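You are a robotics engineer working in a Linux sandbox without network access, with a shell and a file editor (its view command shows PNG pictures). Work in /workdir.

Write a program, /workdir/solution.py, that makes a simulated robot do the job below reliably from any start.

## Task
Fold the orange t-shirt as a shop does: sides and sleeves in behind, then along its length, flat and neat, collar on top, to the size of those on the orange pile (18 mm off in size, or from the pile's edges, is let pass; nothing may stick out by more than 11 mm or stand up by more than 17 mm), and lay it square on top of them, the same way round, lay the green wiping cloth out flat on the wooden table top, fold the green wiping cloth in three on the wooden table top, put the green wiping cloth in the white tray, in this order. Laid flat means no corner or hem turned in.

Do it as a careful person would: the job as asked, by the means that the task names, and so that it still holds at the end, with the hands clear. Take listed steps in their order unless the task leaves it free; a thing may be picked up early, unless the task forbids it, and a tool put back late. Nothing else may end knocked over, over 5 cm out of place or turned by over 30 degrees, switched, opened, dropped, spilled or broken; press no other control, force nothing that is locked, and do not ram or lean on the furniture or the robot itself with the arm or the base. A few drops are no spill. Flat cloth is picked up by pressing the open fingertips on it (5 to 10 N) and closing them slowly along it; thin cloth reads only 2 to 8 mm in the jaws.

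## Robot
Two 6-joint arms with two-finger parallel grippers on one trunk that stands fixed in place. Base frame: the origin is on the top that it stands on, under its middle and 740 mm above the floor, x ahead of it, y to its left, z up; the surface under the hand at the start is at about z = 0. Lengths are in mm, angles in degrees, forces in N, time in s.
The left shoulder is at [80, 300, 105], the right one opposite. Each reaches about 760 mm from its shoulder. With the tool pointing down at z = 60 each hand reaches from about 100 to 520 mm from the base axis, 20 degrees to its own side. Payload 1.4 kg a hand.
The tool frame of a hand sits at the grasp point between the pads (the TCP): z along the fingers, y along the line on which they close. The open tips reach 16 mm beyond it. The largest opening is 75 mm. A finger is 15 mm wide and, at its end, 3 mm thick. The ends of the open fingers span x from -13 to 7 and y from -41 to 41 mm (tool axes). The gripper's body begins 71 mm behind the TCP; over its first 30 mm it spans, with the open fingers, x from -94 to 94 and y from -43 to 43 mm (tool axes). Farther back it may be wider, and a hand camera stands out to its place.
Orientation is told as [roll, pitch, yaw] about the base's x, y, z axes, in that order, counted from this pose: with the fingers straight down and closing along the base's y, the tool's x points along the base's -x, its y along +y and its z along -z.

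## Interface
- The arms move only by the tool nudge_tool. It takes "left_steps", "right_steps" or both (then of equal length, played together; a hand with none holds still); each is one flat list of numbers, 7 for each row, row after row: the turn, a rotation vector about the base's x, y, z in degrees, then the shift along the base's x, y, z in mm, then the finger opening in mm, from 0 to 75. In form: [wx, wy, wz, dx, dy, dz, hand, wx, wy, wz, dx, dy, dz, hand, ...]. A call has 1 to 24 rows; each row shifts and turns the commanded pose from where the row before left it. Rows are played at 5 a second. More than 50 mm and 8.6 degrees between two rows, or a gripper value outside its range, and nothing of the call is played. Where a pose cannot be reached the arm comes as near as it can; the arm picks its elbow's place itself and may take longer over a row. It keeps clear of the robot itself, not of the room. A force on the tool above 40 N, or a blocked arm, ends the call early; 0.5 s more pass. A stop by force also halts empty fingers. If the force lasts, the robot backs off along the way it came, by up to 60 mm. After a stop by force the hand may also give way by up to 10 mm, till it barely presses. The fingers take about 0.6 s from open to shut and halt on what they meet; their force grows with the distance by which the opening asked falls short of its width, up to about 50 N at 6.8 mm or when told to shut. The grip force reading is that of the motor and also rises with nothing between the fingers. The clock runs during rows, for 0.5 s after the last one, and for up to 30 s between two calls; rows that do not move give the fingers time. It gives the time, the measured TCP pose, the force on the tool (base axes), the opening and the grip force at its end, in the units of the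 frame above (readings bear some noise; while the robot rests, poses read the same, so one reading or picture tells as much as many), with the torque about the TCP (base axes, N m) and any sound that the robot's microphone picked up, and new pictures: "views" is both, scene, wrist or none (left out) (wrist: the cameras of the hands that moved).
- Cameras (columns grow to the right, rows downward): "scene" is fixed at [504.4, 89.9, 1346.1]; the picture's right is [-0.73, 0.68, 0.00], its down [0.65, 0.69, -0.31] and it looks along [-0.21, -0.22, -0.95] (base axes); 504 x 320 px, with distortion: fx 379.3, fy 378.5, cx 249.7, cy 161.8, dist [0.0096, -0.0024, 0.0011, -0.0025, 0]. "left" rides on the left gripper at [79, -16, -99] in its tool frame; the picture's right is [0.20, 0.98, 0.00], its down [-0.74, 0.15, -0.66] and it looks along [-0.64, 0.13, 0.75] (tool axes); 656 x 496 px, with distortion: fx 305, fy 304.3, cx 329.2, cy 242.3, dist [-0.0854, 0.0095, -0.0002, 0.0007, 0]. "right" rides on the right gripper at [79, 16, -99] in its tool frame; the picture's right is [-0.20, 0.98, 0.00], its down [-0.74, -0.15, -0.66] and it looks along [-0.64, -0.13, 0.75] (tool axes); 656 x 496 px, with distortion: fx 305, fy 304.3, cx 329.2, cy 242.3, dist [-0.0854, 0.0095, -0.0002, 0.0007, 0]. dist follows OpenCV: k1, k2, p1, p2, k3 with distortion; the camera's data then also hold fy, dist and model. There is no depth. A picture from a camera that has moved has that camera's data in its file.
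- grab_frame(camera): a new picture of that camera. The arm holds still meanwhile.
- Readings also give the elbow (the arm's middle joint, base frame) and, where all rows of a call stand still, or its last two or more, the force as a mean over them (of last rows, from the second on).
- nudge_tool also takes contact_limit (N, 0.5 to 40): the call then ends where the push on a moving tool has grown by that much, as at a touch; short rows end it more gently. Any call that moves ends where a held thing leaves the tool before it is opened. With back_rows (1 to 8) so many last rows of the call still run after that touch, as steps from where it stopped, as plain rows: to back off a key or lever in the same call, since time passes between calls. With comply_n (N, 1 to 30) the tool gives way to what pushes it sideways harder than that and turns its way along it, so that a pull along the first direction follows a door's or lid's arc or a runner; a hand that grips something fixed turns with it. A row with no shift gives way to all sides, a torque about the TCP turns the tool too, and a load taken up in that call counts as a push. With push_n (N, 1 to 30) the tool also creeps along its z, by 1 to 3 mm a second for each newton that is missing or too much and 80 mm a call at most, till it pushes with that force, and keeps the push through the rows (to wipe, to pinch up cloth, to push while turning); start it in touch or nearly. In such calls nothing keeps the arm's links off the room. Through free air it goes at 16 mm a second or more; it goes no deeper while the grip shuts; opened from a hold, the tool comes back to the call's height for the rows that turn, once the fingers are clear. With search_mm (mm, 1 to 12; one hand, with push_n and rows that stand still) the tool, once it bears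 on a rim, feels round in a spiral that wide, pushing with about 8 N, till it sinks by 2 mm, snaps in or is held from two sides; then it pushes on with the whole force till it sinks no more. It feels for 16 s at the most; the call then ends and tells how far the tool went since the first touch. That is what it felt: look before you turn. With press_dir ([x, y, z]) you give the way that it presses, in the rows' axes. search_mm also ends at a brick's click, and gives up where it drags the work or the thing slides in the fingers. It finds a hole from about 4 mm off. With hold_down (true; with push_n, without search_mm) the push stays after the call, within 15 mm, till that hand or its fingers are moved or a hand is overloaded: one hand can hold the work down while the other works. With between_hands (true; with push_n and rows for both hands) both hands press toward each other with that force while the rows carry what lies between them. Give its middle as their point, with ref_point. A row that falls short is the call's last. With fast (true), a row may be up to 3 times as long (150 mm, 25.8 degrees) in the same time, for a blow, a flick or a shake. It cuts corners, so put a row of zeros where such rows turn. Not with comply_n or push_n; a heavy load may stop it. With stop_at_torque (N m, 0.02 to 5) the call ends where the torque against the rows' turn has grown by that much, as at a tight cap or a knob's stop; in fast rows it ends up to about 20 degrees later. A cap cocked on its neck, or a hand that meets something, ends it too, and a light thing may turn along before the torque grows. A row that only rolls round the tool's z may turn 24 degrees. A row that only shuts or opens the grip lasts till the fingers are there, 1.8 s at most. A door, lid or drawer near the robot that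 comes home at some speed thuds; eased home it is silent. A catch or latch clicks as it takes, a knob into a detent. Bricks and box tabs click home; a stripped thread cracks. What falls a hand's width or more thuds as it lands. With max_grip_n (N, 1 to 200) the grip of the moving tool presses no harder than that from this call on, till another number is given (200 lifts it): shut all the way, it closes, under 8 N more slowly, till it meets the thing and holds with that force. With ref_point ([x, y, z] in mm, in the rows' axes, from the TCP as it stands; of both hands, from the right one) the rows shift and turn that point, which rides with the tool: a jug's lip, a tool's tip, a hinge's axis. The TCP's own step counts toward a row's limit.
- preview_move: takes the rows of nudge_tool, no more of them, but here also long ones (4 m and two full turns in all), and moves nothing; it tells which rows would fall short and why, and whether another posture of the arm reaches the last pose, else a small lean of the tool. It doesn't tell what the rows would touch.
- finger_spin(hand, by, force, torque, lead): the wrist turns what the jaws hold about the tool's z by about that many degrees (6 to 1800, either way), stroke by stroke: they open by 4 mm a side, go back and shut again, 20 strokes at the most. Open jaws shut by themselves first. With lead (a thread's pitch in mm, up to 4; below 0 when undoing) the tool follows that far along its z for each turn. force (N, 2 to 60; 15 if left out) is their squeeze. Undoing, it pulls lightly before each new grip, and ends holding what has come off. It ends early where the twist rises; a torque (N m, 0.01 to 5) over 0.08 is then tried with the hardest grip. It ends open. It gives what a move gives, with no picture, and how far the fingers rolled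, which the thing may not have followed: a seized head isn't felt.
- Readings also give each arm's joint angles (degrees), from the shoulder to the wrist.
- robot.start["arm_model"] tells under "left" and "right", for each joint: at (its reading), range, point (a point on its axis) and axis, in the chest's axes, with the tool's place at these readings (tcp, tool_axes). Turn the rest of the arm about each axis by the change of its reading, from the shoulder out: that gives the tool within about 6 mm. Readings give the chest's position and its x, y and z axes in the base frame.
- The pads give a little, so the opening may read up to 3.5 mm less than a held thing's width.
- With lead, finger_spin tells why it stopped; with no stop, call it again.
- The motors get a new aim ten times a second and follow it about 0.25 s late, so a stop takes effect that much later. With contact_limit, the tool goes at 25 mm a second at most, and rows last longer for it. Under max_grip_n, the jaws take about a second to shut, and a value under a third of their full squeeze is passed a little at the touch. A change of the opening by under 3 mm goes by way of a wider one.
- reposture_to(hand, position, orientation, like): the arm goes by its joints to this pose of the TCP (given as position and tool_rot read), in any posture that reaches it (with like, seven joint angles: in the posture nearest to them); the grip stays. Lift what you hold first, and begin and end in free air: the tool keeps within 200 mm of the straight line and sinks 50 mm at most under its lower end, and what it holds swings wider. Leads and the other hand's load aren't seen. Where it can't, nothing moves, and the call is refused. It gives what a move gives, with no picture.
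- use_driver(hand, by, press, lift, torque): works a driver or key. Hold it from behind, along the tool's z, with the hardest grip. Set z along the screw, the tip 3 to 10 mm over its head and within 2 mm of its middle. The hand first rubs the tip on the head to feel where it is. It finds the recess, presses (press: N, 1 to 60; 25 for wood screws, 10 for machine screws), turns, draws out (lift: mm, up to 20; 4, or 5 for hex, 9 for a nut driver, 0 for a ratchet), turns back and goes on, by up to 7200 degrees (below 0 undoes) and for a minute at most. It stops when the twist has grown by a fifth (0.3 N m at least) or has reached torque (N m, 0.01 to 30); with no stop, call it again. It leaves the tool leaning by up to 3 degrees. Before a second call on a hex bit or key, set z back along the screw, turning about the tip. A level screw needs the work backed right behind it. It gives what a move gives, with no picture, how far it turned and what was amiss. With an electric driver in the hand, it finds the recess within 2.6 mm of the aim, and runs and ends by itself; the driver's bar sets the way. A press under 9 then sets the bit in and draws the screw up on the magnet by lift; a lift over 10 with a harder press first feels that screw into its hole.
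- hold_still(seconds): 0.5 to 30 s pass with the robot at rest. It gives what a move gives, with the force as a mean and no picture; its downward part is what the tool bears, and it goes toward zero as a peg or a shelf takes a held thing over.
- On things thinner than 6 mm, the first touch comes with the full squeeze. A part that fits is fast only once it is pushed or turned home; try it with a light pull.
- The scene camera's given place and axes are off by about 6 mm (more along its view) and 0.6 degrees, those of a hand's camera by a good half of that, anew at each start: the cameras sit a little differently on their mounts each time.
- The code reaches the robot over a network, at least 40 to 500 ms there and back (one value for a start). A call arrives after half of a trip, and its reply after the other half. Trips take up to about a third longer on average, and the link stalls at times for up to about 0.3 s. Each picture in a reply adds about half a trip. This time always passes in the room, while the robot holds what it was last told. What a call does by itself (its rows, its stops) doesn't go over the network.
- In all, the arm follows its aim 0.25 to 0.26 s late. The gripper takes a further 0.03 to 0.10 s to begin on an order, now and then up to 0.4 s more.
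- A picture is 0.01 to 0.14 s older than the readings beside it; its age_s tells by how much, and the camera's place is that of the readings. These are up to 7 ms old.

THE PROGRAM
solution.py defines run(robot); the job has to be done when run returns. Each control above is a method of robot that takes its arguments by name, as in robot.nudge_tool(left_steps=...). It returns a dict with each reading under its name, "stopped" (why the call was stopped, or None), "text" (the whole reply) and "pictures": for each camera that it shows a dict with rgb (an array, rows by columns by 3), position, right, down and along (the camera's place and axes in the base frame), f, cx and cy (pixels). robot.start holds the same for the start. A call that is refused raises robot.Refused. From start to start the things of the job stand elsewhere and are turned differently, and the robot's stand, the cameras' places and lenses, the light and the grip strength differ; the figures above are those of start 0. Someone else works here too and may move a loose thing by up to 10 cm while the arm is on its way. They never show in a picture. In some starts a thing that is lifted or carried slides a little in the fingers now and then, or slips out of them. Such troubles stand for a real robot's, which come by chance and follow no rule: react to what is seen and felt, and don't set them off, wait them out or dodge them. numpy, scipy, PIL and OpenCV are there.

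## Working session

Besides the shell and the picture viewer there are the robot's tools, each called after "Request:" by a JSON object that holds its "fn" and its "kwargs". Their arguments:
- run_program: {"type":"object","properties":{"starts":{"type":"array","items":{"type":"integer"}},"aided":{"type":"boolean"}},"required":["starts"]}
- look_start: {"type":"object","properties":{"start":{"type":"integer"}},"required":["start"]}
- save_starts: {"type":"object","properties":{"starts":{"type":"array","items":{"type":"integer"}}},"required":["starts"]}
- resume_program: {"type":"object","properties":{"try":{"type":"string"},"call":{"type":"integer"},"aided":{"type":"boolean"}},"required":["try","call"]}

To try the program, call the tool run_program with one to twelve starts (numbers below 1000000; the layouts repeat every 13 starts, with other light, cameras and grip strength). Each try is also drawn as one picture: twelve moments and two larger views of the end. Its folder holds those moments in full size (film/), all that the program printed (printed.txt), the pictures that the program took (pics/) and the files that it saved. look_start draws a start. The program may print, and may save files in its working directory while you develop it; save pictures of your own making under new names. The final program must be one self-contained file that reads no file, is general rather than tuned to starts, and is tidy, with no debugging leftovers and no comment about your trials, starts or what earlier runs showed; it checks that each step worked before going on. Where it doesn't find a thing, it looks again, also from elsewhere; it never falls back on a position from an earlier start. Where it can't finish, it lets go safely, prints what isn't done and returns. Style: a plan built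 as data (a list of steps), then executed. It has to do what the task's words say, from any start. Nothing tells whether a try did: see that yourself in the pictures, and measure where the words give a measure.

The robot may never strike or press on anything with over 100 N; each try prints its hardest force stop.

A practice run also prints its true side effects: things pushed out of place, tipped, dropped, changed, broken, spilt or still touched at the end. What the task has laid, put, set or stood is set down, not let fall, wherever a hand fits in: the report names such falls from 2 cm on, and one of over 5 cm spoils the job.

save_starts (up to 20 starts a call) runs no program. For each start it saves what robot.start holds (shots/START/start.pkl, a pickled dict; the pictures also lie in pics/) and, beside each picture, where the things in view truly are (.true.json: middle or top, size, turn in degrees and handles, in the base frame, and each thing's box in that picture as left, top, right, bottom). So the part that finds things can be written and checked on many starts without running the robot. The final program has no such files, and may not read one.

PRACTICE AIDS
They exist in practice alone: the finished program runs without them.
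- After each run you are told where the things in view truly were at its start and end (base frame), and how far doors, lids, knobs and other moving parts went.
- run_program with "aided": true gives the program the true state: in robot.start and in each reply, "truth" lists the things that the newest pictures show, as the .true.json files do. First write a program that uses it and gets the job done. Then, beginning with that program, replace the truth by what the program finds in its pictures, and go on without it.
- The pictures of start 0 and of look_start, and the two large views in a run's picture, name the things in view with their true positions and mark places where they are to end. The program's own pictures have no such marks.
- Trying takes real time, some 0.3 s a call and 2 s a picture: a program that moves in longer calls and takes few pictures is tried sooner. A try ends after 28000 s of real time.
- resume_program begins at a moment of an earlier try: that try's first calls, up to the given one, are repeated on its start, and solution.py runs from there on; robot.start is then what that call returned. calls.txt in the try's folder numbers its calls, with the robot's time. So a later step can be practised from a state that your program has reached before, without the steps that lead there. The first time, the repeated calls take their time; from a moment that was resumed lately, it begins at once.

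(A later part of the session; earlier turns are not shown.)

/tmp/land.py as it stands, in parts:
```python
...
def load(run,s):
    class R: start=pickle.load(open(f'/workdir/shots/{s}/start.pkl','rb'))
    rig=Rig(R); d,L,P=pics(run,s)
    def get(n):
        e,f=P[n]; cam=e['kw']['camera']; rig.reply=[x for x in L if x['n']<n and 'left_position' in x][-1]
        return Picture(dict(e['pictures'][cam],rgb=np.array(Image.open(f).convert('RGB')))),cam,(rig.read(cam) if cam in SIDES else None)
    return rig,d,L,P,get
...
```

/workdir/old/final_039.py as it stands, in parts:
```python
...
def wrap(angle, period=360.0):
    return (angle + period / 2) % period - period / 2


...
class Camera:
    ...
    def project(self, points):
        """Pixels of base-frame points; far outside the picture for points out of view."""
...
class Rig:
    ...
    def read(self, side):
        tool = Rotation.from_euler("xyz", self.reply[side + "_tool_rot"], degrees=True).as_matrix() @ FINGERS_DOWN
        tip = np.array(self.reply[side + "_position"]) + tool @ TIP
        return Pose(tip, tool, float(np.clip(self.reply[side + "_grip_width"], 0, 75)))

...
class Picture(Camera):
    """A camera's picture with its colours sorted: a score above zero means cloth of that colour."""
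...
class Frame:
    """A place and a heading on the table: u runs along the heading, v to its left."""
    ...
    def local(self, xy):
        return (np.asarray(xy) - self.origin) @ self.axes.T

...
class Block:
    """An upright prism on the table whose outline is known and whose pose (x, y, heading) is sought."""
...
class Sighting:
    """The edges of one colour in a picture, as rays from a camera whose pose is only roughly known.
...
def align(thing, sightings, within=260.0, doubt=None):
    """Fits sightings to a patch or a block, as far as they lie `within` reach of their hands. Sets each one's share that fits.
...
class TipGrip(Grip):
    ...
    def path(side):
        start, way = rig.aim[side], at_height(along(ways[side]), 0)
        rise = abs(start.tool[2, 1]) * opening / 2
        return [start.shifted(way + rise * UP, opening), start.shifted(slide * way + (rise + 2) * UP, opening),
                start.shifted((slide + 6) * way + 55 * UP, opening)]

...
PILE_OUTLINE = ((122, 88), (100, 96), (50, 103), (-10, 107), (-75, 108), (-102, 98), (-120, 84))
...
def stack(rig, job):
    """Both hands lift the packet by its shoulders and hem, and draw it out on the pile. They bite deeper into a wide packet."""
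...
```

Request:
{"fn": "run_program", "kwargs": {"starts": [100,101,102,103,104,105,106,107,108,109,110,111], "aided": false}}

```text
start 100: the program ran to its end; ended at 1162 s after 700 calls; force stops 0; side effects: none; picture: runs/039_start100/film.png
truly, at the start (base frame, mm): orange t-shirt middle [391.0, -249.0, 2.0], its own corners (two of the hem, then the upper outer ends) [[651.0, -67.0, 2.0], [651.0, -431.0, 3.0], [264.0, -524.0, 3.0], [264.0, 26.0, 3.0]], the middle of its top edge [167.0, -249.0, 2.0], 100% lying open; green wiping cloth middle [108.0, -633.0, 19.0], its own corners [[140.0, -733.0, 1.0], [83.0, -700.0, 1.0], [9.0, -638.0, 3.0], [177.0, -663.0, 3.0]], 27% lying open; wooden table top top [290.0, -159.0, 0.0], turned 90.0 degrees; wiper tray top [240.0, 226.0, 4.0], turned 90.0 degrees; folded orange t-shirt middle [502.0, 145.0, 31.0], turned 99.0 degrees; white tray middle [240.0, 226.0, 13.0], turned 90.0 degrees; folded orange t-shirt middle [499.0, 147.0, 10.0], turned 97.0 degrees
truly, at the end (base frame, mm): orange t-shirt middle [506.0, 141.0, 54.0], its own corners (two of the hem, then the upper outer ends) [[414.0, 55.0, 49.0], [384.0, 192.0, 47.0], [514.0, 141.0, 46.0], [509.0, 168.0, 55.0]], the middle of its top edge [387.0, 122.0, 50.0], 27% lying open; green wiping cloth middle [237.0, 237.0, 10.0], its own corners [[174.0, 129.0, 26.0], [177.0, 351.0, 29.0], [275.0, 363.0, 14.0], [265.0, 128.0, 18.0]], 32% lying open; wooden table top top [290.0, -159.0, 0.0], turned 90.0 degrees; wiper tray top [240.0, 226.0, 4.0], turned 90.0 degrees; white tray middle [240.0, 226.0, 13.0], turned 90.0 degrees; folded orange t-shirt middle [502.0, 145.0, 31.0], turned 99.0 degrees; folded orange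 t-shirt middle [499.0, 147.0, 10.0], turned 97.0 degrees
At 2 s: fold the shirt's left side in
At 25 s: fold the shirt's right side in
At 47 s: bring the shirt within reach of both hands
At 58 s: fold the shirt along its length
At 82 s: turn the shirt the same way round as the pile
At 99 s: lay the shirt on the pile
At 150 s: lay the green cloth out
At 249 s: lay the green cloth out
At 276 s: fold the green cloth's near third in
At 298 s: bring the green cloth's far end within reach
At 306 s: fold the green cloth's far third in
  setback: stopped in row 4 (left hand): the held thing left the tool; the commanded pose is now the measured one
At 337 s: fold the green cloth's far third in
At 378 s: lay the green cloth out
At 527 s: lay the green cloth out
At 611 s: lay the green cloth out
At 664 s: lay the green cloth out
At 794 s: lay the green cloth out
At 864 s: lay the green cloth out
At 904 s: lay the green cloth out
At 931 s: smooth the green cloth's corners out flat
At 943 s: lay the green cloth out
At 972 s: lay the green cloth out
At 1001 s: lay the green cloth out
At 1030 s: fold the green cloth's near third in
At 1060 s: bring the green cloth's far end within reach
At 1068 s: fold the green cloth's far third in
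At 1088 s: put the green cloth in the tray
  setback: the place for the cloth is not where it was seen
At 1105 s: put the green cloth in the tray
  setback: the place for the cloth is not where it was seen
At 1123 s: put the green cloth in the tray
All steps are done.

start 101: the program ran to its end; ended at 643 s after 377 calls; force stops 0; side effects: none; picture: runs/039_start101/film.png
truly, at the start (base frame, mm): orange t-shirt middle [441.0, -249.0, 2.0], its own corners (two of the hem, then the upper outer ends) [[701.0, -67.0, 2.0], [701.0, -431.0, 3.0], [314.0, -524.0, 3.0], [314.0, 26.0, 3.0]], the middle of its top edge [217.0, -249.0, 2.0], 100% lying open; green wiping cloth middle [175.0, -628.0, 16.0], its own corners [[197.0, -733.0, 1.0], [140.0, -693.0, 1.0], [45.0, -611.0, 1.0], [254.0, -658.0, 1.0]], 30% lying open; wooden table top top [340.0, -159.0, 0.0], turned 90.0 degrees; wiper tray top [290.0, 226.0, 4.0], turned 90.0 degrees; white tray middle [290.0, 226.0, 13.0], turned 90.0 degrees; folded orange t-shirt middle [552.0, 226.0, 31.0], turned 97.0 degrees; folded orange t-shirt middle [550.0, 230.0, 10.0], turned 94.0 degrees
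truly, at the end (base frame, mm): orange t-shirt middle [558.0, 229.0, 54.0], its own corners (two of the hem, then the upper outer ends) [[465.0, 141.0, 49.0], [432.0, 287.0, 48.0], [575.0, 254.0, 52.0], [573.0, 252.0, 66.0]], the middle of its top edge [439.0, 204.0, 50.0], 27% lying open; green wiping cloth middle [282.0, 225.0, 8.0], its own corners [[333.0, 349.0, 10.0], [317.0, 114.0, 14.0], [237.0, 97.0, 33.0], [228.0, 338.0, 11.0]], 34% lying open; wooden table top top [340.0, -159.0, 0.0], turned 90.0 degrees; wiper tray top [290.0, 226.0, 4.0], turned 90.0 degrees; white tray middle [290.0, 226.0, 13.0], turned 90.0 degrees; folded orange t-shirt middle [552.0, 226.0, 31.0], turned 97.0 degrees; folded orange t-shirt middle [550.0, 230.0, 10.0], turned 94.0 degrees
At 2 s: fold the shirt's left side in
At 24 s: fold the shirt's right side in
At 46 s: bring the shirt within reach of both hands
At 56 s: fold the shirt along its length
At 80 s: turn the shirt the same way round as the pile
At 97 s: lay the shirt on the pile
At 149 s: lay the green cloth out
  setback: the cloth slipped from the fingers
At 211 s: lay the green cloth out
At 318 s: lay the green cloth out
At 432 s: lay the green cloth out
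At 471 s: lay the green cloth out
At 499 s: lay the green cloth out
At 537 s: fold the green cloth's near third in
At 558 s: bring the green cloth's far end within reach
At 566 s: fold the green cloth's far third in
At 596 s: put the green cloth in the tray
All steps are done.

start 102: the program ran to its end; ended at 598 s after 370 calls; force stops 1, the hardest at 40 N; side effects: none; picture: runs/039_start102/film.png
truly, at the start (base frame, mm): orange t-shirt middle [441.0, -249.0, 2.0], its own corners (two of the hem, then the upper outer ends) [[701.0, -67.0, 2.0], [701.0, -431.0, 3.0], [314.0, -524.0, 3.0], [314.0, 26.0, 3.0]], the middle of its top edge [217.0, -249.0, 2.0], 100% lying open; green wiping cloth middle [232.0, -627.0, 16.0], its own corners [[232.0, -738.0, 1.0], [195.0, -689.0, 1.0], [113.0, -564.0, 1.0], [323.0, -657.0, 4.0]], 30% lying open; wooden table top top [340.0, -159.0, 0.0], turned 90.0 degrees; wiper tray top [290.0, 226.0, 4.0], turned 90.0 degrees; white tray middle [290.0, 226.0, 13.0], turned 90.0 degrees; folded orange t-shirt middle [548.0, 145.0, 31.0], turned 94.0 degrees; folded orange t-shirt middle [547.0, 151.0, 10.0], turned 92.0 degrees
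truly, at the end (base frame, mm): orange t-shirt middle [558.0, 141.0, 54.0], its own corners (two of the hem, then the upper outer ends) [[456.0, 57.0, 47.0], [445.0, 213.0, 48.0], [570.0, 145.0, 46.0], [552.0, 168.0, 53.0]], the middle of its top edge [439.0, 137.0, 49.0], 28% lying open; green wiping cloth middle [280.0, 232.0, 9.0], its own corners [[288.0, 109.0, 14.0], [286.0, 344.0, 8.0], [265.0, 361.0, 23.0], [268.0, 114.0, 16.0]], 30% lying open; wooden table top top [340.0, -159.0, 0.0], turned 90.0 degrees; wiper tray top [290.0, 226.0, 4.0], turned 90.0 degrees; white tray middle [290.0, 226.0, 13.0], turned 90.0 degrees; folded orange t-shirt middle [548.0, 145.0, 31.0], turned 94.0 degrees; folded orange t-shirt middle [547.0, 151.0, 10.0], turned 92.0 degrees
At 2 s: fold the shirt's left side in
At 23 s: fold the shirt's right side in
At 42 s: bring the shirt within reach of both hands
At 53 s: fold the shirt along its length
At 77 s: turn the shirt the same way round as the pile
At 94 s: lay the shirt on the pile
At 143 s: lay the green cloth out
  setback: the cloth slipped from the fingers
At 201 s: lay the green cloth out
At 298 s: lay the green cloth out
At 325 s: lay the green cloth out
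At 373 s: smooth the green cloth's corners out flat
At 386 s: lay the green cloth out
At 422 s: lay the green cloth out
At 448 s: lay the green cloth out
At 495 s: fold the green cloth's near third in
At 524 s: bring the green cloth's far end within reach
At 532 s: fold the green cloth's far third in
At 561 s: put the green cloth in the tray
All steps are done.

start 103: the program ran to its end; ended at 906 s after 595 calls; force stops 0; side effects: none; picture: runs/039_start103/film.png
truly, at the start (base frame, mm): orange t-shirt middle [423.0, -234.0, 2.0], its own corners (two of the hem, then the upper outer ends) [[685.0, -55.0, 2.0], [680.0, -420.0, 3.0], [292.0, -507.0, 3.0], [300.0, 42.0, 3.0]], the middle of its top edge [199.0, -231.0, 2.0], 100% lying open; green wiping cloth middle [190.0, -632.0, 21.0], its own corners [[202.0, -729.0, 6.0], [130.0, -676.0, 1.0], [81.0, -585.0, 1.0], [255.0, -700.0, 1.0]], 23% lying open; wooden table top top [340.0, -159.0, 0.0], turned 90.0 degrees; wiper tray top [290.0, 226.0, 4.0], turned 90.0 degrees; white tray middle [290.0, 226.0, 13.0], turned 90.0 degrees; folded orange t-shirt middle [547.0, 225.0, 31.0], turned 93.0 degrees; folded orange t-shirt middle [547.0, 232.0, 10.0], turned 91.0 degrees
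truly, at the end (base frame, mm): orange t-shirt middle [567.0, 217.0, 54.0], its own corners (two of the hem, then the upper outer ends) [[451.0, 156.0, 49.0], [458.0, 240.0, 50.0], [608.0, 228.0, 53.0], [540.0, 258.0, 69.0]], the middle of its top edge [455.0, 213.0, 49.0], 27% lying open; green wiping cloth middle [294.0, 224.0, 10.0], its own corners [[335.0, 347.0, 25.0], [329.0, 97.0, 7.0], [233.0, 104.0, 17.0], [249.0, 326.0, 28.0]], 32% lying open; wooden table top top [340.0, -159.0, 0.0], turned 90.0 degrees; wiper tray top [290.0, 226.0, 4.0], turned 90.0 degrees; white tray middle [290.0, 226.0, 13.0], turned 90.0 degrees; folded orange t-shirt middle [547.0, 225.0, 31.0], turned 93.0 degrees; folded orange t-shirt middle [547.0, 232.0, 10.0], turned 91.0 degrees
At 2 s: fold the shirt's left side in
At 22 s: fold the shirt's right side in
At 40 s: fold the shirt's right side in
At 57 s: bring the shirt within reach of both hands
At 66 s: fold the shirt along its length
At 87 s: turn the shirt the same way round as the pile
At 104 s: lay the shirt on the pile
At 152 s: lay the green cloth out
At 239 s: lay the green cloth out
At 288 s: lay the green cloth out
At 313 s: lay the green cloth out
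At 338 s: lay the green cloth out
At 364 s: lay the green cloth out
  setback: stopped in row 10 (right hand): the held thing left the tool; the commanded pose is now the measured one
At 394 s: lay the green cloth out
At 478 s: lay the green cloth out
At 503 s: lay the green cloth out
  setback: the cloth slipped from the fingers
At 524 s: lay the green cloth out
At 624 s: lay the green cloth out
At 676 s: lay the green cloth out
At 702 s: smooth the green cloth's corners out flat
At 715 s: lay the green cloth out
At 740 s: lay the green cloth out
At 785 s: lay the green cloth out
At 818 s: fold the green cloth's near third in
At 836 s: bring the green cloth's far end within reach
At 843 s: fold the green cloth's far third in
At 868 s: put the green cloth in the tray
All steps are done.

start 104: the program ran to its end; ended at 368 s after 240 calls; force stops 0; side effects: none; picture: runs/039_start104/film.png
truly, at the start (base frame, mm): orange t-shirt middle [423.0, -229.0, 2.0], its own corners (two of the hem, then the upper outer ends) [[686.0, -51.0, 2.0], [679.0, -416.0, 3.0], [291.0, -501.0, 3.0], [301.0, 48.0, 3.0]], the middle of its top edge [199.0, -225.0, 2.0], 100% lying open; green wiping cloth middle [230.0, -614.0, 20.0], its own corners [[243.0, -724.0, 3.0], [199.0, -675.0, 1.0], [108.0, -598.0, 4.0], [307.0, -653.0, 1.0]], 28% lying open; wooden table top top [340.0, -159.0, 0.0], turned 90.0 degrees; wiper tray top [265.0, 266.0, 4.0], turned 76.0 degrees; white tray middle [265.0, 266.0, 13.0], turned 76.0 degrees; folded orange t-shirt middle [554.0, 129.0, 31.0], turned 83.0 degrees; folded orange t-shirt middle [557.0, 143.0, 10.0], turned 80.0 degrees
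truly, at the end (base frame, mm): orange t-shirt middle [560.0, 119.0, 53.0], its own corners (two of the hem, then the upper outer ends) [[437.0, 70.0, 48.0], [464.0, 212.0, 48.0], [566.0, 86.0, 49.0], [545.0, 167.0, 60.0]], the middle of its top edge [441.0, 126.0, 51.0], 27% lying open; green wiping cloth middle [270.0, 249.0, 12.0], its own corners [[241.0, 365.0, 29.0], [179.0, 156.0, 25.0], [261.0, 133.0, 22.0], [331.0, 366.0, 13.0]], 30% lying open; wooden table top top [340.0, -159.0, 0.0], turned 90.0 degrees; wiper tray top [265.0, 266.0, 4.0], turned 76.0 degrees; white tray middle [265.0, 266.0, 13.0], turned 76.0 degrees; folded orange t-shirt middle [554.0, 129.0, 31.0], turned 83.0 degrees; folded orange t-shirt middle [557.0, 143.0, 10.0], turned 80.0 degrees
At 2 s: fold the shirt's left side in
At 22 s: fold the shirt's right side in
At 42 s: bring the shirt within reach of both hands
At 52 s: fold the shirt along its length
At 74 s: turn the shirt the same way round as the pile
At 91 s: lay the shirt on the pile
At 138 s: lay the green cloth out
At 205 s: lay the green cloth out
At 251 s: fold the green cloth's near third in
At 298 s: bring the green cloth's far end within reach
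At 305 s: fold the green cloth's far third in
At 333 s: put the green cloth in the tray
All steps are done.

start 105: the program ran to its end; ended at 452 s after 261 calls; force stops 0; side effects: none; picture: runs/039_start105/film.png
truly, at the start (base frame, mm): orange t-shirt middle [441.0, -249.0, 2.0], its own corners (two of the hem, then the upper outer ends) [[701.0, -67.0, 2.0], [701.0, -431.0, 3.0], [314.0, -524.0, 3.0], [314.0, 26.0, 3.0]], the middle of its top edge [217.0, -249.0, 2.0], 100% lying open; green wiping cloth middle [142.0, -624.0, 16.0], its own corners [[146.0, -738.0, 1.0], [97.0, -679.0, 1.0], [15.0, -573.0, 1.0], [222.0, -669.0, 1.0]], 29% lying open; wooden table top top [340.0, -159.0, 0.0], turned 90.0 degrees; wiper tray top [258.0, 216.0, 4.0], turned -89.0 degrees; white tray middle [258.0, 216.0, 13.0], turned -89.0 degrees; folded orange t-shirt middle [523.0, 164.0, 31.0], turned 100.0 degrees; folded orange t-shirt middle [520.0, 165.0, 10.0], turned 97.0 degrees
truly, at the end (base frame, mm): orange t-shirt middle [529.0, 166.0, 54.0], its own corners (two of the hem, then the upper outer ends) [[436.0, 79.0, 48.0], [410.0, 222.0, 48.0], [539.0, 144.0, 46.0], [517.0, 200.0, 51.0]], the middle of its top edge [411.0, 144.0, 50.0], 28% lying open; green wiping cloth middle [258.0, 208.0, 10.0], its own corners [[286.0, 344.0, 10.0], [302.0, 99.0, 17.0], [193.0, 85.0, 11.0], [286.0, 299.0, 15.0]], 32% lying open; wooden table top top [340.0, -159.0, 0.0], turned 90.0 degrees; wiper tray top [258.0, 216.0, 4.0], turned -89.0 degrees; white tray middle [258.0, 216.0, 13.0], turned -89.0 degrees; folded orange t-shirt middle [523.0, 164.0, 31.0], turned 100.0 degrees; folded orange t-shirt middle [520.0, 165.0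, 10.0], turned 97.0 degrees
At 2 s: fold the shirt's left side in
At 25 s: fold the shirt's right side in
At 45 s: bring the shirt within reach of both hands
At 56 s: fold the shirt along its length
At 80 s: turn the shirt the same way round as the pile
At 98 s: lay the shirt on the pile
At 149 s: lay the green cloth out
At 248 s: lay the green cloth out
At 276 s: smooth the green cloth's corners out flat
At 290 s: lay the green cloth out
At 339 s: lay the green cloth out
At 367 s: fold the green cloth's near third in
At 387 s: bring the green cloth's far end within reach
At 395 s: fold the green cloth's far third in
At 414 s: put the green cloth in the tray
All steps are done.

start 106: the program ran to its end; ended at 1179 s after 791 calls; force stops 1, the hardest at 40 N; side effects: none; picture: runs/039_start106/film.png
truly, at the start (base frame, mm): orange t-shirt middle [441.0, -249.0, 2.0], its own corners (two of the hem, then the upper outer ends) [[701.0, -67.0, 2.0], [701.0, -431.0, 3.0], [314.0, -524.0, 3.0], [314.0, 26.0, 3.0]], the middle of its top edge [217.0, -249.0, 2.0], 100% lying open; green wiping cloth middle [171.0, -631.0, 16.0], its own corners [[224.0, -726.0, 1.0], [159.0, -712.0, 1.0], [66.0, -648.0, 1.0], [236.0, -661.0, 3.0]], 27% lying open; wooden table top top [340.0, -159.0, 0.0], turned 90.0 degrees; wiper tray top [258.0, 222.0, 4.0], turned 109.0 degrees; white tray middle [258.0, 222.0, 13.0], turned 109.0 degrees; folded orange t-shirt middle [573.0, 213.0, 31.0], turned 93.0 degrees; folded orange t-shirt middle [573.0, 219.0, 10.0], turned 91.0 degrees
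truly, at the end (base frame, mm): orange t-shirt middle [593.0, 223.0, 54.0], its own corners (two of the hem, then the upper outer ends) [[486.0, 145.0, 43.0], [473.0, 294.0, 48.0], [613.0, 244.0, 47.0], [564.0, 249.0, 53.0]], the middle of its top edge [482.0, 201.0, 45.0], 28% lying open; green wiping cloth middle [263.0, 210.0, 10.0], its own corners [[345.0, 105.0, 13.0], [237.0, 308.0, 6.0], [155.0, 294.0, 23.0], [240.0, 90.0, 29.0]], 36% lying open; wooden table top top [340.0, -159.0, 0.0], turned 90.0 degrees; wiper tray top [258.0, 222.0, 4.0], turned 109.0 degrees; white tray middle [258.0, 222.0, 13.0], turned 109.0 degrees; folded orange t-shirt middle [573.0, 213.0, 31.0], turned 93.0 degrees; folded orange t-shirt middle [573.0, 219.0, 10.0], turned 91.0 degrees
At 2 s: fold the shirt's left side in
At 22 s: fold the shirt's right side in
At 42 s: bring the shirt within reach of both hands
At 52 s: fold the shirt along its length
At 78 s: turn the shirt the same way round as the pile
At 95 s: lay the shirt on the pile
At 145 s: lay the green cloth out
At 300 s: lay the green cloth out
  setback: stopped in row 1 (right hand): the held thing left the tool; the commanded pose is now the measured one
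At 345 s: lay the green cloth out
At 440 s: lay the green cloth out
  setback: right hand out of reach, approached as far as the arm can: row 1 (row 1: the arm would meet the other arm; short by 32.0 mm and 6.0 degrees)
At 461 s: lay the green cloth out
  setback: right hand out of reach, approached as far as the arm can: row 1 (row 1: the arm would meet the other arm; short by 7.0 mm and 3.0 degrees)
At 480 s: lay the green cloth out
At 518 s: lay the green cloth out
At 555 s: lay the green cloth out
  setback: right hand out of reach, approached as far as the arm can: row 1 (row 1: the arm would meet the other arm; short by 6.0 mm and 3.0 degrees)
At 574 s: lay the green cloth out
At 600 s: lay the green cloth out
At 639 s: lay the green cloth out
  setback: right hand out of reach, approached as far as the arm can: row 1 (row 1: the arm would meet the other arm; short by 19.0 mm and 7.0 degrees)
At 658 s: lay the green cloth out
  setback: stopped in row 20 (left hand): the force on the tool passed its limit at 40 N (the readings are from after the stop); the commanded pose is now the measured one
At 688 s: lay the green cloth out
At 789 s: lay the green cloth out
At 887 s: lay the green cloth out
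At 923 s: lay the green cloth out
At 952 s: smooth the green cloth's corners out flat
At 965 s: lay the green cloth out
At 990 s: lay the green cloth out
  setback: right hand out of reach, approached as far as the arm can: row 1 (row 1: the arm would meet the other arm; short by 20.0 mm and 7.0 degrees)
At 1011 s: lay the green cloth out
At 1047 s: fold the green cloth's near third in
At 1074 s: bring the green cloth's far end within reach
At 1081 s: fold the green cloth's far third in
  setback: the cloth is not where it was seen
At 1088 s: fold the green cloth's far third in
  setback: the cloth is not where it was seen
At 1095 s: fold the green cloth's far third in
  setback: the cloth is not where it was seen
At 1102 s: fold the green cloth's far third in
At 1139 s: put the green cloth in the tray
All steps are done.

start 107: the program ran to its end; ended at 692 s after 456 calls; force stops 0; side effects: none; picture: runs/039_start107/film.png
truly, at the start (base frame, mm): orange t-shirt middle [391.0, -249.0, 2.0], its own corners (two of the hem, then the upper outer ends) [[651.0, -67.0, 2.0], [651.0, -431.0, 3.0], [264.0, -524.0, 3.0], [264.0, 26.0, 3.0]], the middle of its top edge [167.0, -249.0, 2.0], 100% lying open; green wiping cloth middle [98.0, -620.0, 20.0], its own corners [[127.0, -715.0, 5.0], [67.0, -678.0, 1.0], [-25.0, -602.0, 4.0], [180.0, -660.0, 1.0]], 23% lying open; wooden table top top [290.0, -159.0, 0.0], turned 90.0 degrees; wiper tray top [240.0, 226.0, 4.0], turned 90.0 degrees; white tray middle [240.0, 226.0, 13.0], turned 90.0 degrees; folded orange t-shirt middle [515.0, 91.0, 31.0], turned 91.0 degrees; folded orange t-shirt middle [518.0, 99.0, 10.0], turned 89.0 degrees
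truly, at the end (base frame, mm): orange t-shirt middle [519.0, 88.0, 53.0], its own corners (two of the hem, then the upper outer ends) [[406.0, 15.0, 43.0], [409.0, 170.0, 48.0], [518.0, 63.0, 47.0], [514.0, 121.0, 52.0]], the middle of its top edge [402.0, 97.0, 49.0], 28% lying open; green wiping cloth middle [252.0, 223.0, 12.0], its own corners [[209.0, 96.0, 24.0], [180.0, 332.0, 15.0], [260.0, 336.0, 23.0], [310.0, 95.0, 5.0]], 31% lying open; wooden table top top [290.0, -159.0, 0.0], turned 90.0 degrees; wiper tray top [240.0, 226.0, 4.0], turned 90.0 degrees; white tray middle [240.0, 226.0, 13.0], turned 90.0 degrees; folded orange t-shirt middle [515.0, 91.0, 31.0], turned 91.0 degrees; folded orange t-shirt middle [518.0, 99.0, 10.0], turned 89.0 degrees
At 2 s: fold the shirt's left side in
At 22 s: fold the shirt's right side in
At 42 s: bring the shirt within reach of both hands
At 51 s: bring the shirt within reach of both hands
At 60 s: fold the shirt along its length
At 80 s: turn the shirt the same way round as the pile
At 97 s: lay the shirt on the pile
At 143 s: lay the green cloth out
At 260 s: lay the green cloth out
At 319 s: lay the green cloth out
At 345 s: lay the green cloth out
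At 370 s: lay the green cloth out
At 395 s: fold the green cloth's near third in
At 421 s: bring the green cloth's far end within reach
At 428 s: fold the green cloth's far third in
At 456 s: lay the green cloth out
At 566 s: lay the green cloth out
At 591 s: smooth the green cloth's corners out flat
At 604 s: fold the green cloth's near third in
At 633 s: bring the green cloth's far end within reach
At 640 s: fold the green cloth's far third in
At 658 s: put the green cloth in the tray
All steps are done.

start 108: the program ran to its end; ended at 521 s after 293 calls; force stops 0; side effects: none; picture: runs/039_start108/film.png
truly, at the start (base frame, mm): orange t-shirt middle [441.0, -249.0, 2.0], its own corners (two of the hem, then the upper outer ends) [[701.0, -67.0, 2.0], [701.0, -431.0, 3.0], [314.0, -524.0, 3.0], [314.0, 26.0, 3.0]], the middle of its top edge [217.0, -249.0, 2.0], 100% lying open; green wiping cloth middle [200.0, -637.0, 19.0], its own corners [[201.0, -751.0, 8.0], [160.0, -697.0, 1.0], [101.0, -624.0, 1.0], [304.0, -678.0, 1.0]], 27% lying open; wooden table top top [340.0, -159.0, 0.0], turned 90.0 degrees; wiper tray top [267.0, 240.0, 4.0], turned -77.0 degrees; white tray middle [267.0, 240.0, 13.0], turned -77.0 degrees; folded orange t-shirt middle [566.0, 133.0, 31.0], turned 94.0 degrees; folded orange t-shirt middle [566.0, 139.0, 10.0], turned 91.0 degrees
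truly, at the end (base frame, mm): orange t-shirt middle [589.0, 143.0, 54.0], its own corners (two of the hem, then the upper outer ends) [[466.0, 72.0, 47.0], [464.0, 218.0, 48.0], [592.0, 120.0, 46.0], [602.0, 151.0, 63.0]], the middle of its top edge [483.0, 127.0, 48.0], 28% lying open; green wiping cloth middle [278.0, 235.0, 9.0], its own corners [[166.0, 320.0, 11.0], [252.0, 97.0, 23.0], [353.0, 121.0, 13.0], [281.0, 352.0, 19.0]], 36% lying open; wooden table top top [340.0, -159.0, 0.0], turned 90.0 degrees; wiper tray top [267.0, 240.0, 4.0], turned -77.0 degrees; white tray middle [267.0, 240.0, 13.0], turned -77.0 degrees; folded orange t-shirt middle [566.0, 133.0, 31.0], turned 94.0 degrees; folded orange t-shirt middle [566.0, 139.0, 10.0], turned 91.0 degrees
At 2 s: fold the shirt's left side in
At 26 s: fold the shirt's right side in
At 47 s: bring the shirt within reach of both hands
At 57 s: fold the shirt along its length
At 82 s: turn the shirt the same way round as the pile
At 100 s: lay the shirt on the pile
At 153 s: lay the green cloth out
At 228 s: lay the green cloth out
At 288 s: lay the green cloth out
At 317 s: lay the green cloth out
At 356 s: lay the green cloth out
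At 385 s: fold the green cloth's near third in
At 417 s: bring the green cloth's far end within reach
At 425 s: fold the green cloth's far third in
At 480 s: put the green cloth in the tray
All steps are done.

start 109: the program ran to its end; ended at 442 s after 278 calls; force stops 0; side effects: none; picture: runs/039_start109/film.png
truly, at the start (base frame, mm): orange t-shirt middle [441.0, -249.0, 2.0], its own corners (two of the hem, then the upper outer ends) [[701.0, -67.0, 2.0], [701.0, -431.0, 3.0], [314.0, -524.0, 3.0], [314.0, 26.0, 3.0]], the middle of its top edge [217.0, -249.0, 2.0], 100% lying open; green wiping cloth middle [137.0, -631.0, 19.0], its own corners [[176.0, -738.0, 6.0], [123.0, -707.0, 1.0], [35.0, -634.0, 1.0], [247.0, -623.0, 1.0]], 27% lying open; wooden table top top [340.0, -159.0, 0.0], turned 90.0 degrees; wiper tray top [290.0, 226.0, 4.0], turned 90.0 degrees; white tray middle [290.0, 226.0, 13.0], turned 90.0 degrees; folded orange t-shirt middle [556.0, 151.0, 31.0], turned 104.0 degrees; folded orange t-shirt middle [554.0, 153.0, 10.0], turned 101.0 degrees
truly, at the end (base frame, mm): orange t-shirt middle [567.0, 157.0, 54.0], its own corners (two of the hem, then the upper outer ends) [[476.0, 59.0, 45.0], [443.0, 217.0, 48.0], [581.0, 124.0, 46.0], [539.0, 188.0, 51.0]], the middle of its top edge [455.0, 122.0, 50.0], 27% lying open; green wiping cloth middle [297.0, 227.0, 12.0], its own corners [[315.0, 108.0, 16.0], [307.0, 337.0, 23.0], [222.0, 347.0, 24.0], [228.0, 124.0, 7.0]], 29% lying open; wooden table top top [340.0, -159.0, 0.0], turned 90.0 degrees; wiper tray top [290.0, 226.0, 4.0], turned 90.0 degrees; white tray middle [290.0, 226.0, 13.0], turned 90.0 degrees; folded orange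 t-shirt middle [556.0, 151.0, 31.0], turned 104.0 degrees; folded orange t-shirt middle [554.0, 153.0, 10.0], turned 101.0 degrees
At 2 s: fold the shirt's left side in
At 23 s: fold the shirt's right side in
At 42 s: bring the shirt within reach of both hands
At 52 s: fold the shirt along its length
At 74 s: turn the shirt the same way round as the pile
At 91 s: lay the shirt on the pile
At 140 s: lay the green cloth out
At 286 s: lay the green cloth out
At 324 s: fold the green cloth's near third in
At 371 s: bring the green cloth's far end within reach
At 379 s: fold the green cloth's far third in
At 406 s: put the green cloth in the tray
All steps are done.

start 110: the program ran to its end; ended at 380 s after 221 calls; force stops 0; side effects: none; picture: runs/039_start110/film.png
truly, at the start (base frame, mm): orange t-shirt middle [441.0, -249.0, 2.0], its own corners (two of the hem, then the upper outer ends) [[701.0, -67.0, 2.0], [701.0, -431.0, 3.0], [314.0, -524.0, 3.0], [314.0, 26.0, 3.0]], the middle of its top edge [217.0, -249.0, 2.0], 100% lying open; green wiping cloth middle [216.0, -639.0, 17.0], its own corners [[221.0, -756.0, 8.0], [186.0, -708.0, 1.0], [104.0, -635.0, 1.0], [313.0, -668.0, 2.0]], 30% lying open; wooden table top top [340.0, -159.0, 0.0], turned 90.0 degrees; wiper tray top [251.0, 267.0, 4.0], turned -92.0 degrees; white tray middle [251.0, 267.0, 13.0], turned -92.0 degrees; folded orange t-shirt middle [524.0, 190.0, 31.0], turned 86.0 degrees; folded orange t-shirt middle [526.0, 201.0, 10.0], turned 84.0 degrees
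truly, at the end (base frame, mm): orange t-shirt middle [535.0, 191.0, 54.0], its own corners (two of the hem, then the upper outer ends) [[419.0, 139.0, 47.0], [432.0, 282.0, 48.0], [554.0, 212.0, 46.0], [536.0, 220.0, 62.0]], the middle of its top edge [412.0, 192.0, 48.0], 29% lying open; green wiping cloth middle [267.0, 269.0, 10.0], its own corners [[200.0, 388.0, 11.0], [204.0, 145.0, 8.0], [264.0, 142.0, 11.0], [267.0, 384.0, 9.0]], 33% lying open; wooden table top top [340.0, -159.0, 0.0], turned 90.0 degrees; wiper tray top [251.0, 267.0, 4.0], turned -92.0 degrees; white tray middle [251.0, 267.0, 13.0], turned -92.0 degrees; folded orange t-shirt middle [524.0, 190.0, 31.0], turned 86.0 degrees; folded orange t-shirt middle [526.0, 201.0, 10.0], turned 84.0 degrees
At 2 s: fold the shirt's left side in
At 25 s: fold the shirt's right side in
At 47 s: bring the shirt within reach of both hands
At 57 s: fold the shirt along its length
At 81 s: turn the shirt the same way round as the pile
At 99 s: lay the shirt on the pile
At 150 s: lay the green cloth out
At 256 s: lay the green cloth out
At 295 s: fold the green cloth's near third in
At 315 s: bring the green cloth's far end within reach
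At 323 s: fold the green cloth's far third in
At 341 s: put the green cloth in the tray
All steps are done.

start 111: the program ran to its end; ended at 697 s after 419 calls; force stops 0; side effects: none; picture: runs/039_start111/film.png
truly, at the start (base frame, mm): orange t-shirt middle [441.0, -249.0, 2.0], its own corners (two of the hem, then the upper outer ends) [[701.0, -67.0, 2.0], [701.0, -431.0, 3.0], [314.0, -524.0, 3.0], [314.0, 26.0, 3.0]], the middle of its top edge [217.0, -249.0, 2.0], 100% lying open; green wiping cloth middle [178.0, -642.0, 19.0], its own corners [[216.0, -750.0, 1.0], [147.0, -708.0, 1.0], [57.0, -626.0, 1.0], [262.0, -684.0, 1.0]], 28% lying open; wooden table top top [340.0, -159.0, 0.0], turned 90.0 degrees; wiper tray top [290.0, 226.0, 4.0], turned 90.0 degrees; white tray middle [290.0, 226.0, 13.0], turned 90.0 degrees; folded orange t-shirt middle [574.0, 187.0, 31.0], turned 94.0 degrees; folded orange t-shirt middle [573.0, 193.0, 10.0], turned 91.0 degrees
truly, at the end (base frame, mm): orange t-shirt middle [594.0, 183.0, 55.0], its own corners (two of the hem, then the upper outer ends) [[476.0, 106.0, 49.0], [487.0, 223.0, 47.0], [613.0, 202.0, 47.0], [602.0, 229.0, 67.0]], the middle of its top edge [484.0, 169.0, 53.0], 26% lying open; green wiping cloth middle [306.0, 217.0, 11.0], its own corners [[229.0, 310.0, 27.0], [240.0, 91.0, 13.0], [341.0, 85.0, 7.0], [337.0, 331.0, 16.0]], 32% lying open; wooden table top top [340.0, -159.0, 0.0], turned 90.0 degrees; wiper tray top [290.0, 226.0, 4.0], turned 90.0 degrees; white tray middle [290.0, 226.0, 13.0], turned 90.0 degrees; folded orange t-shirt middle [574.0, 187.0, 31.0], turned 94.0 degrees; folded orange t-shirt middle [573.0, 193.0,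 10.0], turned 91.0 degrees
At 2 s: fold the shirt's left side in
At 24 s: fold the shirt's right side in
At 46 s: bring the shirt within reach of both hands
At 56 s: fold the shirt along its length
At 81 s: turn the shirt the same way round as the pile
At 98 s: lay the shirt on the pile
At 150 s: lay the green cloth out
  setback: the green cloth's free corner is out of reach
At 306 s: lay the green cloth out
  setback: left hand out of reach, approached as far as the arm can: row 4 (row 4: the arm can't take that pose from this posture; short by 36.0 mm and 11.0 degrees)
At 387 s: lay the green cloth out
At 473 s: lay the green cloth out
At 547 s: lay the green cloth out
At 584 s: fold the green cloth's near third in
At 612 s: bring the green cloth's far end within reach
At 620 s: fold the green cloth's far third in
At 660 s: put the green cloth in the tray
All steps are done.
```

```bash
cd /workdir && ls runs/039_start104 runs/039_start104/film && ls runs/039_start104/pics | head -20 && ls runs/039_start104/pics | wc -l && head -20 runs/039_start104/calls.txt && cat runs/039_start104/pics/*scene.json | head -c 600; cat /tmp/an/pile.py; python3 -c "
from PIL import Image
import glob
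for f in sorted(glob.glob('runs/039_start104/film/*')): print(f,Image.open(f).size if f.endswith(('png','jpg')) else '')"
```

```text
runs/039_start104:
calls.txt
film
film.png
pics
printed.txt
solution.py

runs/039_start104/film:
00_0s.png
01_22s.png
02_42s.png
03_71s.png
04_102s.png
05_138s.png
06_165s.png
07_216s.png
08_294s.png
09_333s.png
10_357s.png
11_368s.png
000_left.json
000_left.png
000_right.json
000_right.png
000_scene.json
000_scene.png
002_scene.json
002_scene.png
004_right.json
004_right.png
012_scene.json
012_scene.png
014_scene.json
014_scene.png
020_scene.json
020_scene.png
022_right.json
022_right.png
030_scene.json
030_scene.png
110
1 1.9 s nudge_tool
2 2.0 s grab_frame
3 5.3 s nudge_tool
4 5.4 s grab_frame
5 6.6 s nudge_tool
6 8.0 s nudge_tool
7 10.2 s nudge_tool
8 11.0 s nudge_tool
9 14.8 s nudge_tool
10 14.8 s grab_frame
11 15.7 s nudge_tool
12 15.8 s grab_frame
13 16.7 s nudge_tool
14 17.5 s nudge_tool
15 19.7 s nudge_tool
16 22.3 s nudge_tool
17 22.4 s grab_frame
18 25.9 s nudge_tool
19 26.0 s grab_frame
20 27.1 s nudge_tool
{"position": [114.2, -52.9, 1379.2], "right": [-0.6082, -0.7938, 0.0], "down": [-0.7864, 0.6025, -0.1362], "along": [0.1081, -0.0828, -0.9907], "f": 259.5, "cx": 249.7, "cy": 161.8, "fy": 259.0, "dist": [0.0096, -0.0024, 0.0011, -0.0025, 0], "model": "radial", "age_s": 0.043}{"position": [114.2, -52.9, 1379.2], "right": [-0.6082, -0.7938, 0.0], "down": [-0.7864, 0.6025, -0.1362], "along": [0.1081, -0.0828, -0.9907], "f": 259.5, "cx": 249.7, "cy": 161.8, "fy": 259.0, "dist": [0.0096, -0.0024, 0.0011, -0.0025, 0], "model": "radial", "age_s": 0.055}{"position": [114.2, -52.9, 1379.2], "right": [-import sys; sys.path.insert(0,'/tmp')
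from land import *
import ast
exec(open('/workdir/src/f_shirt.py').read())
run=sys.argv[1]; tiles=[]
for s in map(int,sys.argv[2:]):
    rig,d,L,P,get=load(run,s); T=open(d+'/log.txt').read().split('ROUND')[0]
    tr=[(int(l.split()[1]),ast.literal_eval(l[l.index('{'):])) for l in T.splitlines() if l.startswith('TRUTH')]
    p0=get(tr[0][0])[0]; p1=get(tr[-1][0])[0]
    true=max([t for e in L[:4] for t in e.get('truth',[]) if t['name'].startswith('folded')],key=lambda t:t['centre'][2])
    pile=Block('orange',PILE_OUTLINE,6.0,33.0); pile.pose=np.array([*true['centre'][:2],wrap(true['yaw']-90,180)])
    for _ in range(2): align(pile,[Sighting(p0,'orange')])
    F=pile.frame; u,v=np.meshgrid(np.arange(165,-165,-1.),np.arange(150,-150,-1.),indexing='ij')
    xy=F.origin+np.stack([u,v],-1).reshape(-1,2)@F.axes; px=p1.project(np.column_stack([xy,np.full(len(xy),60.)])).reshape(*u.shape,2).astype(np.float32)
    im=cv2.remap(p1.rgb,px[...,0],px[...,1],cv2.INTER_CUBIC); im=(255*(im/255.)**.8).astype(np.uint8)
    Q=lambda uv:np.round(np.array([150,165])-np.array(uv)[...,::-1]).astype(np.int32)
    cv2.polylines(im,[Q(pile.shape)],True,(0,0,255),1)
    TF=Frame(true['centre'][:2],wrap(true['yaw']-90,180)); t=tr[-1][1]
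    for c in t['own_corners'][:2]+[t['neck'],t['centre']]: cv2.circle(im,tuple(int(a) for a in Q(TF.local(c[:2]))),2,(0,255,0),-1)
    cv2.putText(im,f"{s} z{t['top_z']:.0f} eye{F.local(p1.position[:2]).round().astype(int).tolist()}",(3,12),0,.42,(0,0,255),1)
    print(s,'centre',TF.local(t['centre'][:2]).round(),'neck',TF.local(t['neck'][:2]).round(),'hem',[TF.local(c[:2]).round() for c in t['own_corners'][:2]],true.get('size'))
    tiles.append(im)
while len(tiles)%6: tiles.append(tiles[0]*0)
Image.fromarray(np.vstack([np.hstack(tiles[k:k+6]) for k in range(0,len(tiles),6)])).save('/workdir/v/a.png')
runs/039_start104/film/00_0s.png (640, 400)
runs/039_start104/film/01_22s.png (640, 400)
runs/039_start104/film/02_42s.png (640, 400)
runs/039_start104/film/03_71s.png (640, 400)
runs/039_start104/film/04_102s.png (640, 400)
runs/039_start104/film/05_138s.png (640, 400)
runs/039_start104/film/06_165s.png (640, 400)
runs/039_start104/film/07_216s.png (640, 400)
runs/039_start104/film/08_294s.png (640, 400)
runs/039_start104/film/09_333s.png (640, 400)
runs/039_start104/film/10_357s.png (640, 400)
runs/039_start104/film/11_368s.png (640, 400)
```

Request:
{"fn": "save_starts", "kwargs": {"starts": [100,101,102,103,104,105,106,107,108,109,110,111]}}

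```text
shots/100: start.pkl, pics/000_scene.true.json, pics/000_right.true.json, pics/000_left.true.json
shots/101: start.pkl, pics/000_scene.true.json, pics/000_right.true.json, pics/000_left.true.json
shots/102: start.pkl, pics/000_scene.true.json, pics/000_right.true.json, pics/000_left.true.json
shots/103: start.pkl, pics/000_scene.true.json, pics/000_right.true.json, pics/000_left.true.json
shots/104: start.pkl, pics/000_scene.true.json, pics/000_right.true.json, pics/000_left.true.json
shots/105: start.pkl, pics/000_scene.true.json, pics/000_right.true.json, pics/000_left.true.json
shots/106: start.pkl, pics/000_scene.true.json, pics/000_right.true.json, pics/000_left.true.json
shots/107: start.pkl, pics/000_scene.true.json, pics/000_right.true.json, pics/000_left.true.json
shots/108: start.pkl, pics/000_scene.true.json, pics/000_right.true.json, pics/000_left.true.json
shots/109: start.pkl, pics/000_scene.true.json, pics/000_right.true.json, pics/000_left.true.json
shots/110: start.pkl, pics/000_scene.true.json, pics/000_right.true.json, pics/000_left.true.json
shots/111: start.pkl, pics/000_scene.true.json, pics/000_right.true.json, pics/000_left.true.json
```

View /workdir/runs/039_start108/film.png

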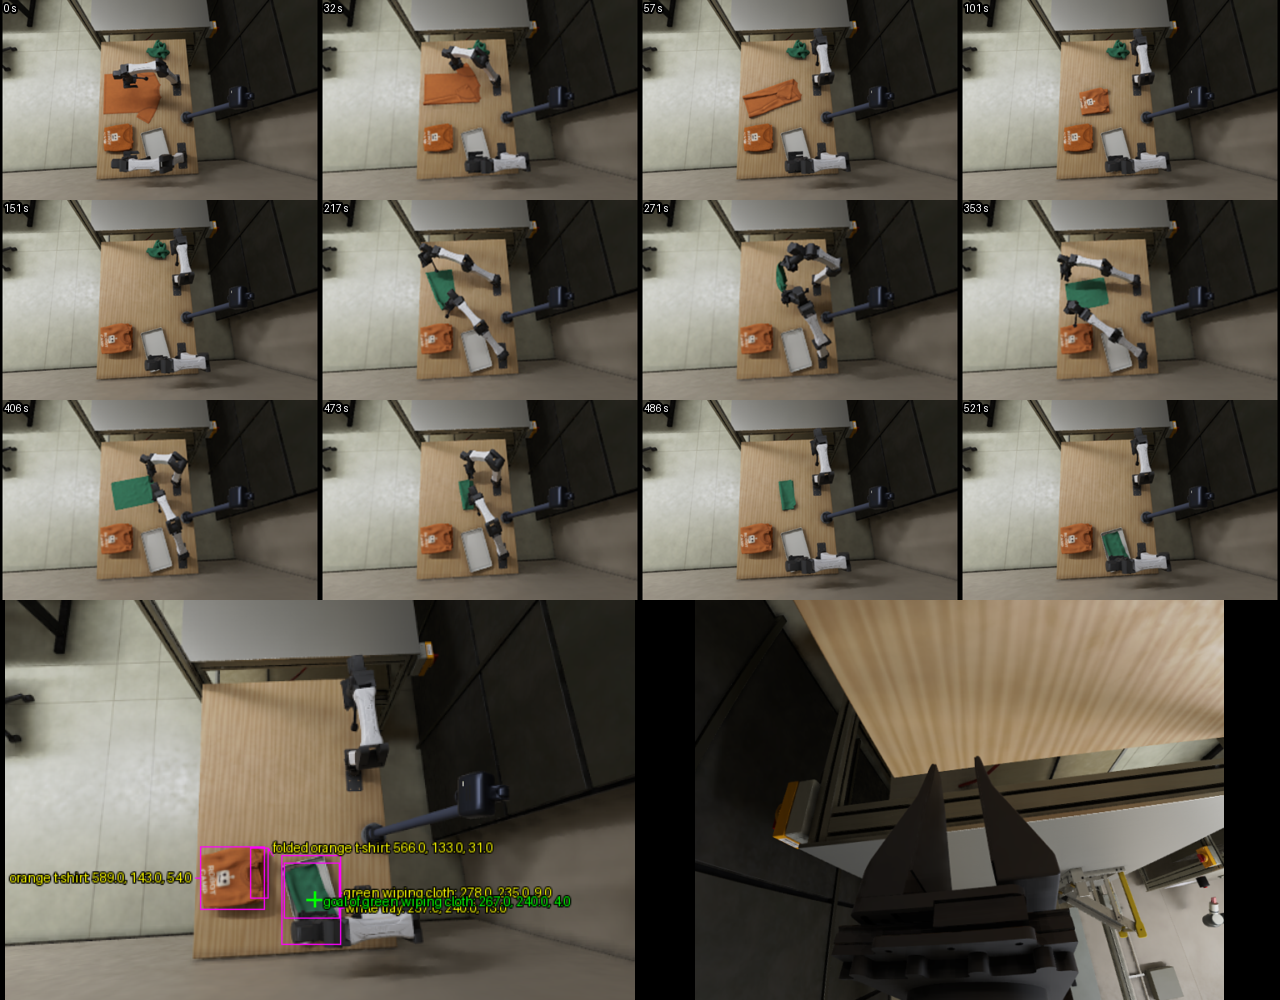

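```bash
cd /workdir && cat > /tmp/an/clean.py <<'E'
import json,glob,re,sys,pickle,os
from PIL import Image
S={}; exec(open('/workdir/old/final_039.py').read(),S); globals().update({k:v for k,v in S.items() if not k.startswith('__')})
np.set_printoptions(precision=1,suppress=True,linewidth=200)
def folder(run,s): return f'/workdir/runs/{run}_start{s}'
def pic(d,n,cam='scene'):
    j=json.load(open(f'{d}/pics/{n:03d}_{cam}.json')); j['rgb']=np.array(Image.open(f'{d}/pics/{n:03d}_{cam}.png').convert('RGB')); return Picture(j)
def nums(d,cam='scene'): return sorted(int(os.path.basename(f).split('_')[0]) for f in glob.glob(f'{d}/pics/*_{cam}.png'))
def clock(d): return {0:0.,**{int(l.split()[0]):float(l.split()[1]) for l in open(d+'/calls.txt') if l[0].isdigit()}}
def steps(d):
    """(scene picture before the step, aim)"""
    C=clock(d); N=nums(d); out=[]
    for l in open(d+'/printed.txt'):
        m=re.match(r'At (\d+) s: (.*)',l)
        if m: out.append((max(n for n in N if C[n]<=int(m.group(1))+1.0),m.group(2)))
    return out
def things(s): 
    j=json.load(open(f'/workdir/shots/{s}/pics/000_scene.true.json')); return j if isinstance(j,list) else j['things']
def top(p,F,z,hu,hv,cell=1.):
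    u,v=np.meshgrid(np.arange(hu,-hu,-cell),np.arange(hv,-hv,-cell),indexing='ij')
    xy=F.origin+np.stack([u,v],-1).reshape(-1,2)@F.axes; px=p.project(np.column_stack([xy,np.full(len(xy),float(z))])).reshape(*u.shape,2).astype(np.float32)
    im=cv2.remap(p.rgb,px[...,0],px[...,1],cv2.INTER_CUBIC); return (255*np.clip(im/np.percentile(im,99.5),0,1)**.85).astype(np.uint8)
def sheet(tiles,cols,path='/workdir/v/a.png'):
    while len(tiles)%cols: tiles.append(tiles[0]*0)
    Image.fromarray(np.vstack([np.hstack(tiles[k:k+cols]) for k in range(0,len(tiles),cols)])).save(path)
E
cat > /tmp/an/cpile.py <<'E'
exec(open('/tmp/an/clean.py').read())
END=json.load(open(f'/tmp/an/end{sys.argv[1]}.json')); run=sys.argv[1]; tiles=[]
for s in map(int,sys.argv[2:]):
    d=folder(run,s); st=steps(d); p0=pic(d,st[0][0]); p1=pic(d,[n for n,a in st if a.startswith('fold the green')][-1])
    true=max([t for t in things(s) if t['name'].startswith('folded')],key=lambda t:t['centre'][2])
    pile=Block('orange',PILE_OUTLINE,6.0,33.0); pile.pose=np.array([*true['centre'][:2],wrap(true['yaw']-90,180)])
    for _ in range(2): align(pile,[Sighting(p0,'orange')])
    F=pile.frame; im=top(p1,F,60,165,150)
    Q=lambda uv:np.round(np.array([150,165])-np.array(uv)[...,::-1]).astype(np.int32)
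    cv2.polylines(im,[Q(pile.shape)],True,(0,0,255),1)
    TF=Frame(true['centre'][:2],wrap(true['yaw']-90,180)); t=END[str(s)]
    for c in t: cv2.circle(im,tuple(int(a) for a in Q(TF.local(c[:2]))),2,(0,255,0),-1)
    cv2.putText(im,f"{s} eye{F.local(p1.position[:2]).round().astype(int).tolist()}",(3,12),0,.42,(0,0,255),1)
    print(s,'centre',TF.local(t[0][:2]).round(),'neck',TF.local(t[3][:2]).round(),'hem',[TF.local(c[:2]).round() for c in t[1:3]],true.get('size'))
    tiles.append(im)
sheet(tiles,6)
E
cat > /tmp/an/end039.json <<'E'
{"100":[[506,141],[414,55],[384,192],[387,122]],"101":[[558,229],[465,141],[432,287],[439,204]],"102":[[558,141],[456,57],[445,213],[439,137]],
"103":[[567,217],[451,156],[458,240],[455,213]],"104":[[560,119],[437,70],[464,212],[441,126]],"105":[[529,166],[436,79],[410,222],[411,144]],
"106":[[593,223],[486,145],[473,294],[482,201]],"107":[[519,88],[406,15],[409,170],[402,97]],"108":[[589,143],[466,72],[464,218],[483,127]],
"109":[[567,157],[476,59],[443,217],[455,122]],"110":[[535,191],[419,139],[432,282],[412,192]],"111":[[594,183],[476,106],[487,223],[484,169]]}
E
python3 /tmp/an/cpile.py 039 $(seq 100 111)
```

```text
Traceback (most recent call last):
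  File "/tmp/an/cpile.py", line 4, in <module>
    d=folder(run,s); st=steps(d); p0=pic(d,st[0][0]); p1=pic(d,[n for n,a in st if a.startswith('fold the green')][-1])
                        ~~~~~^^^
  File "<string>", line 15, in steps
  File "<string>", line 15, in <genexpr>
KeyError: 702
```

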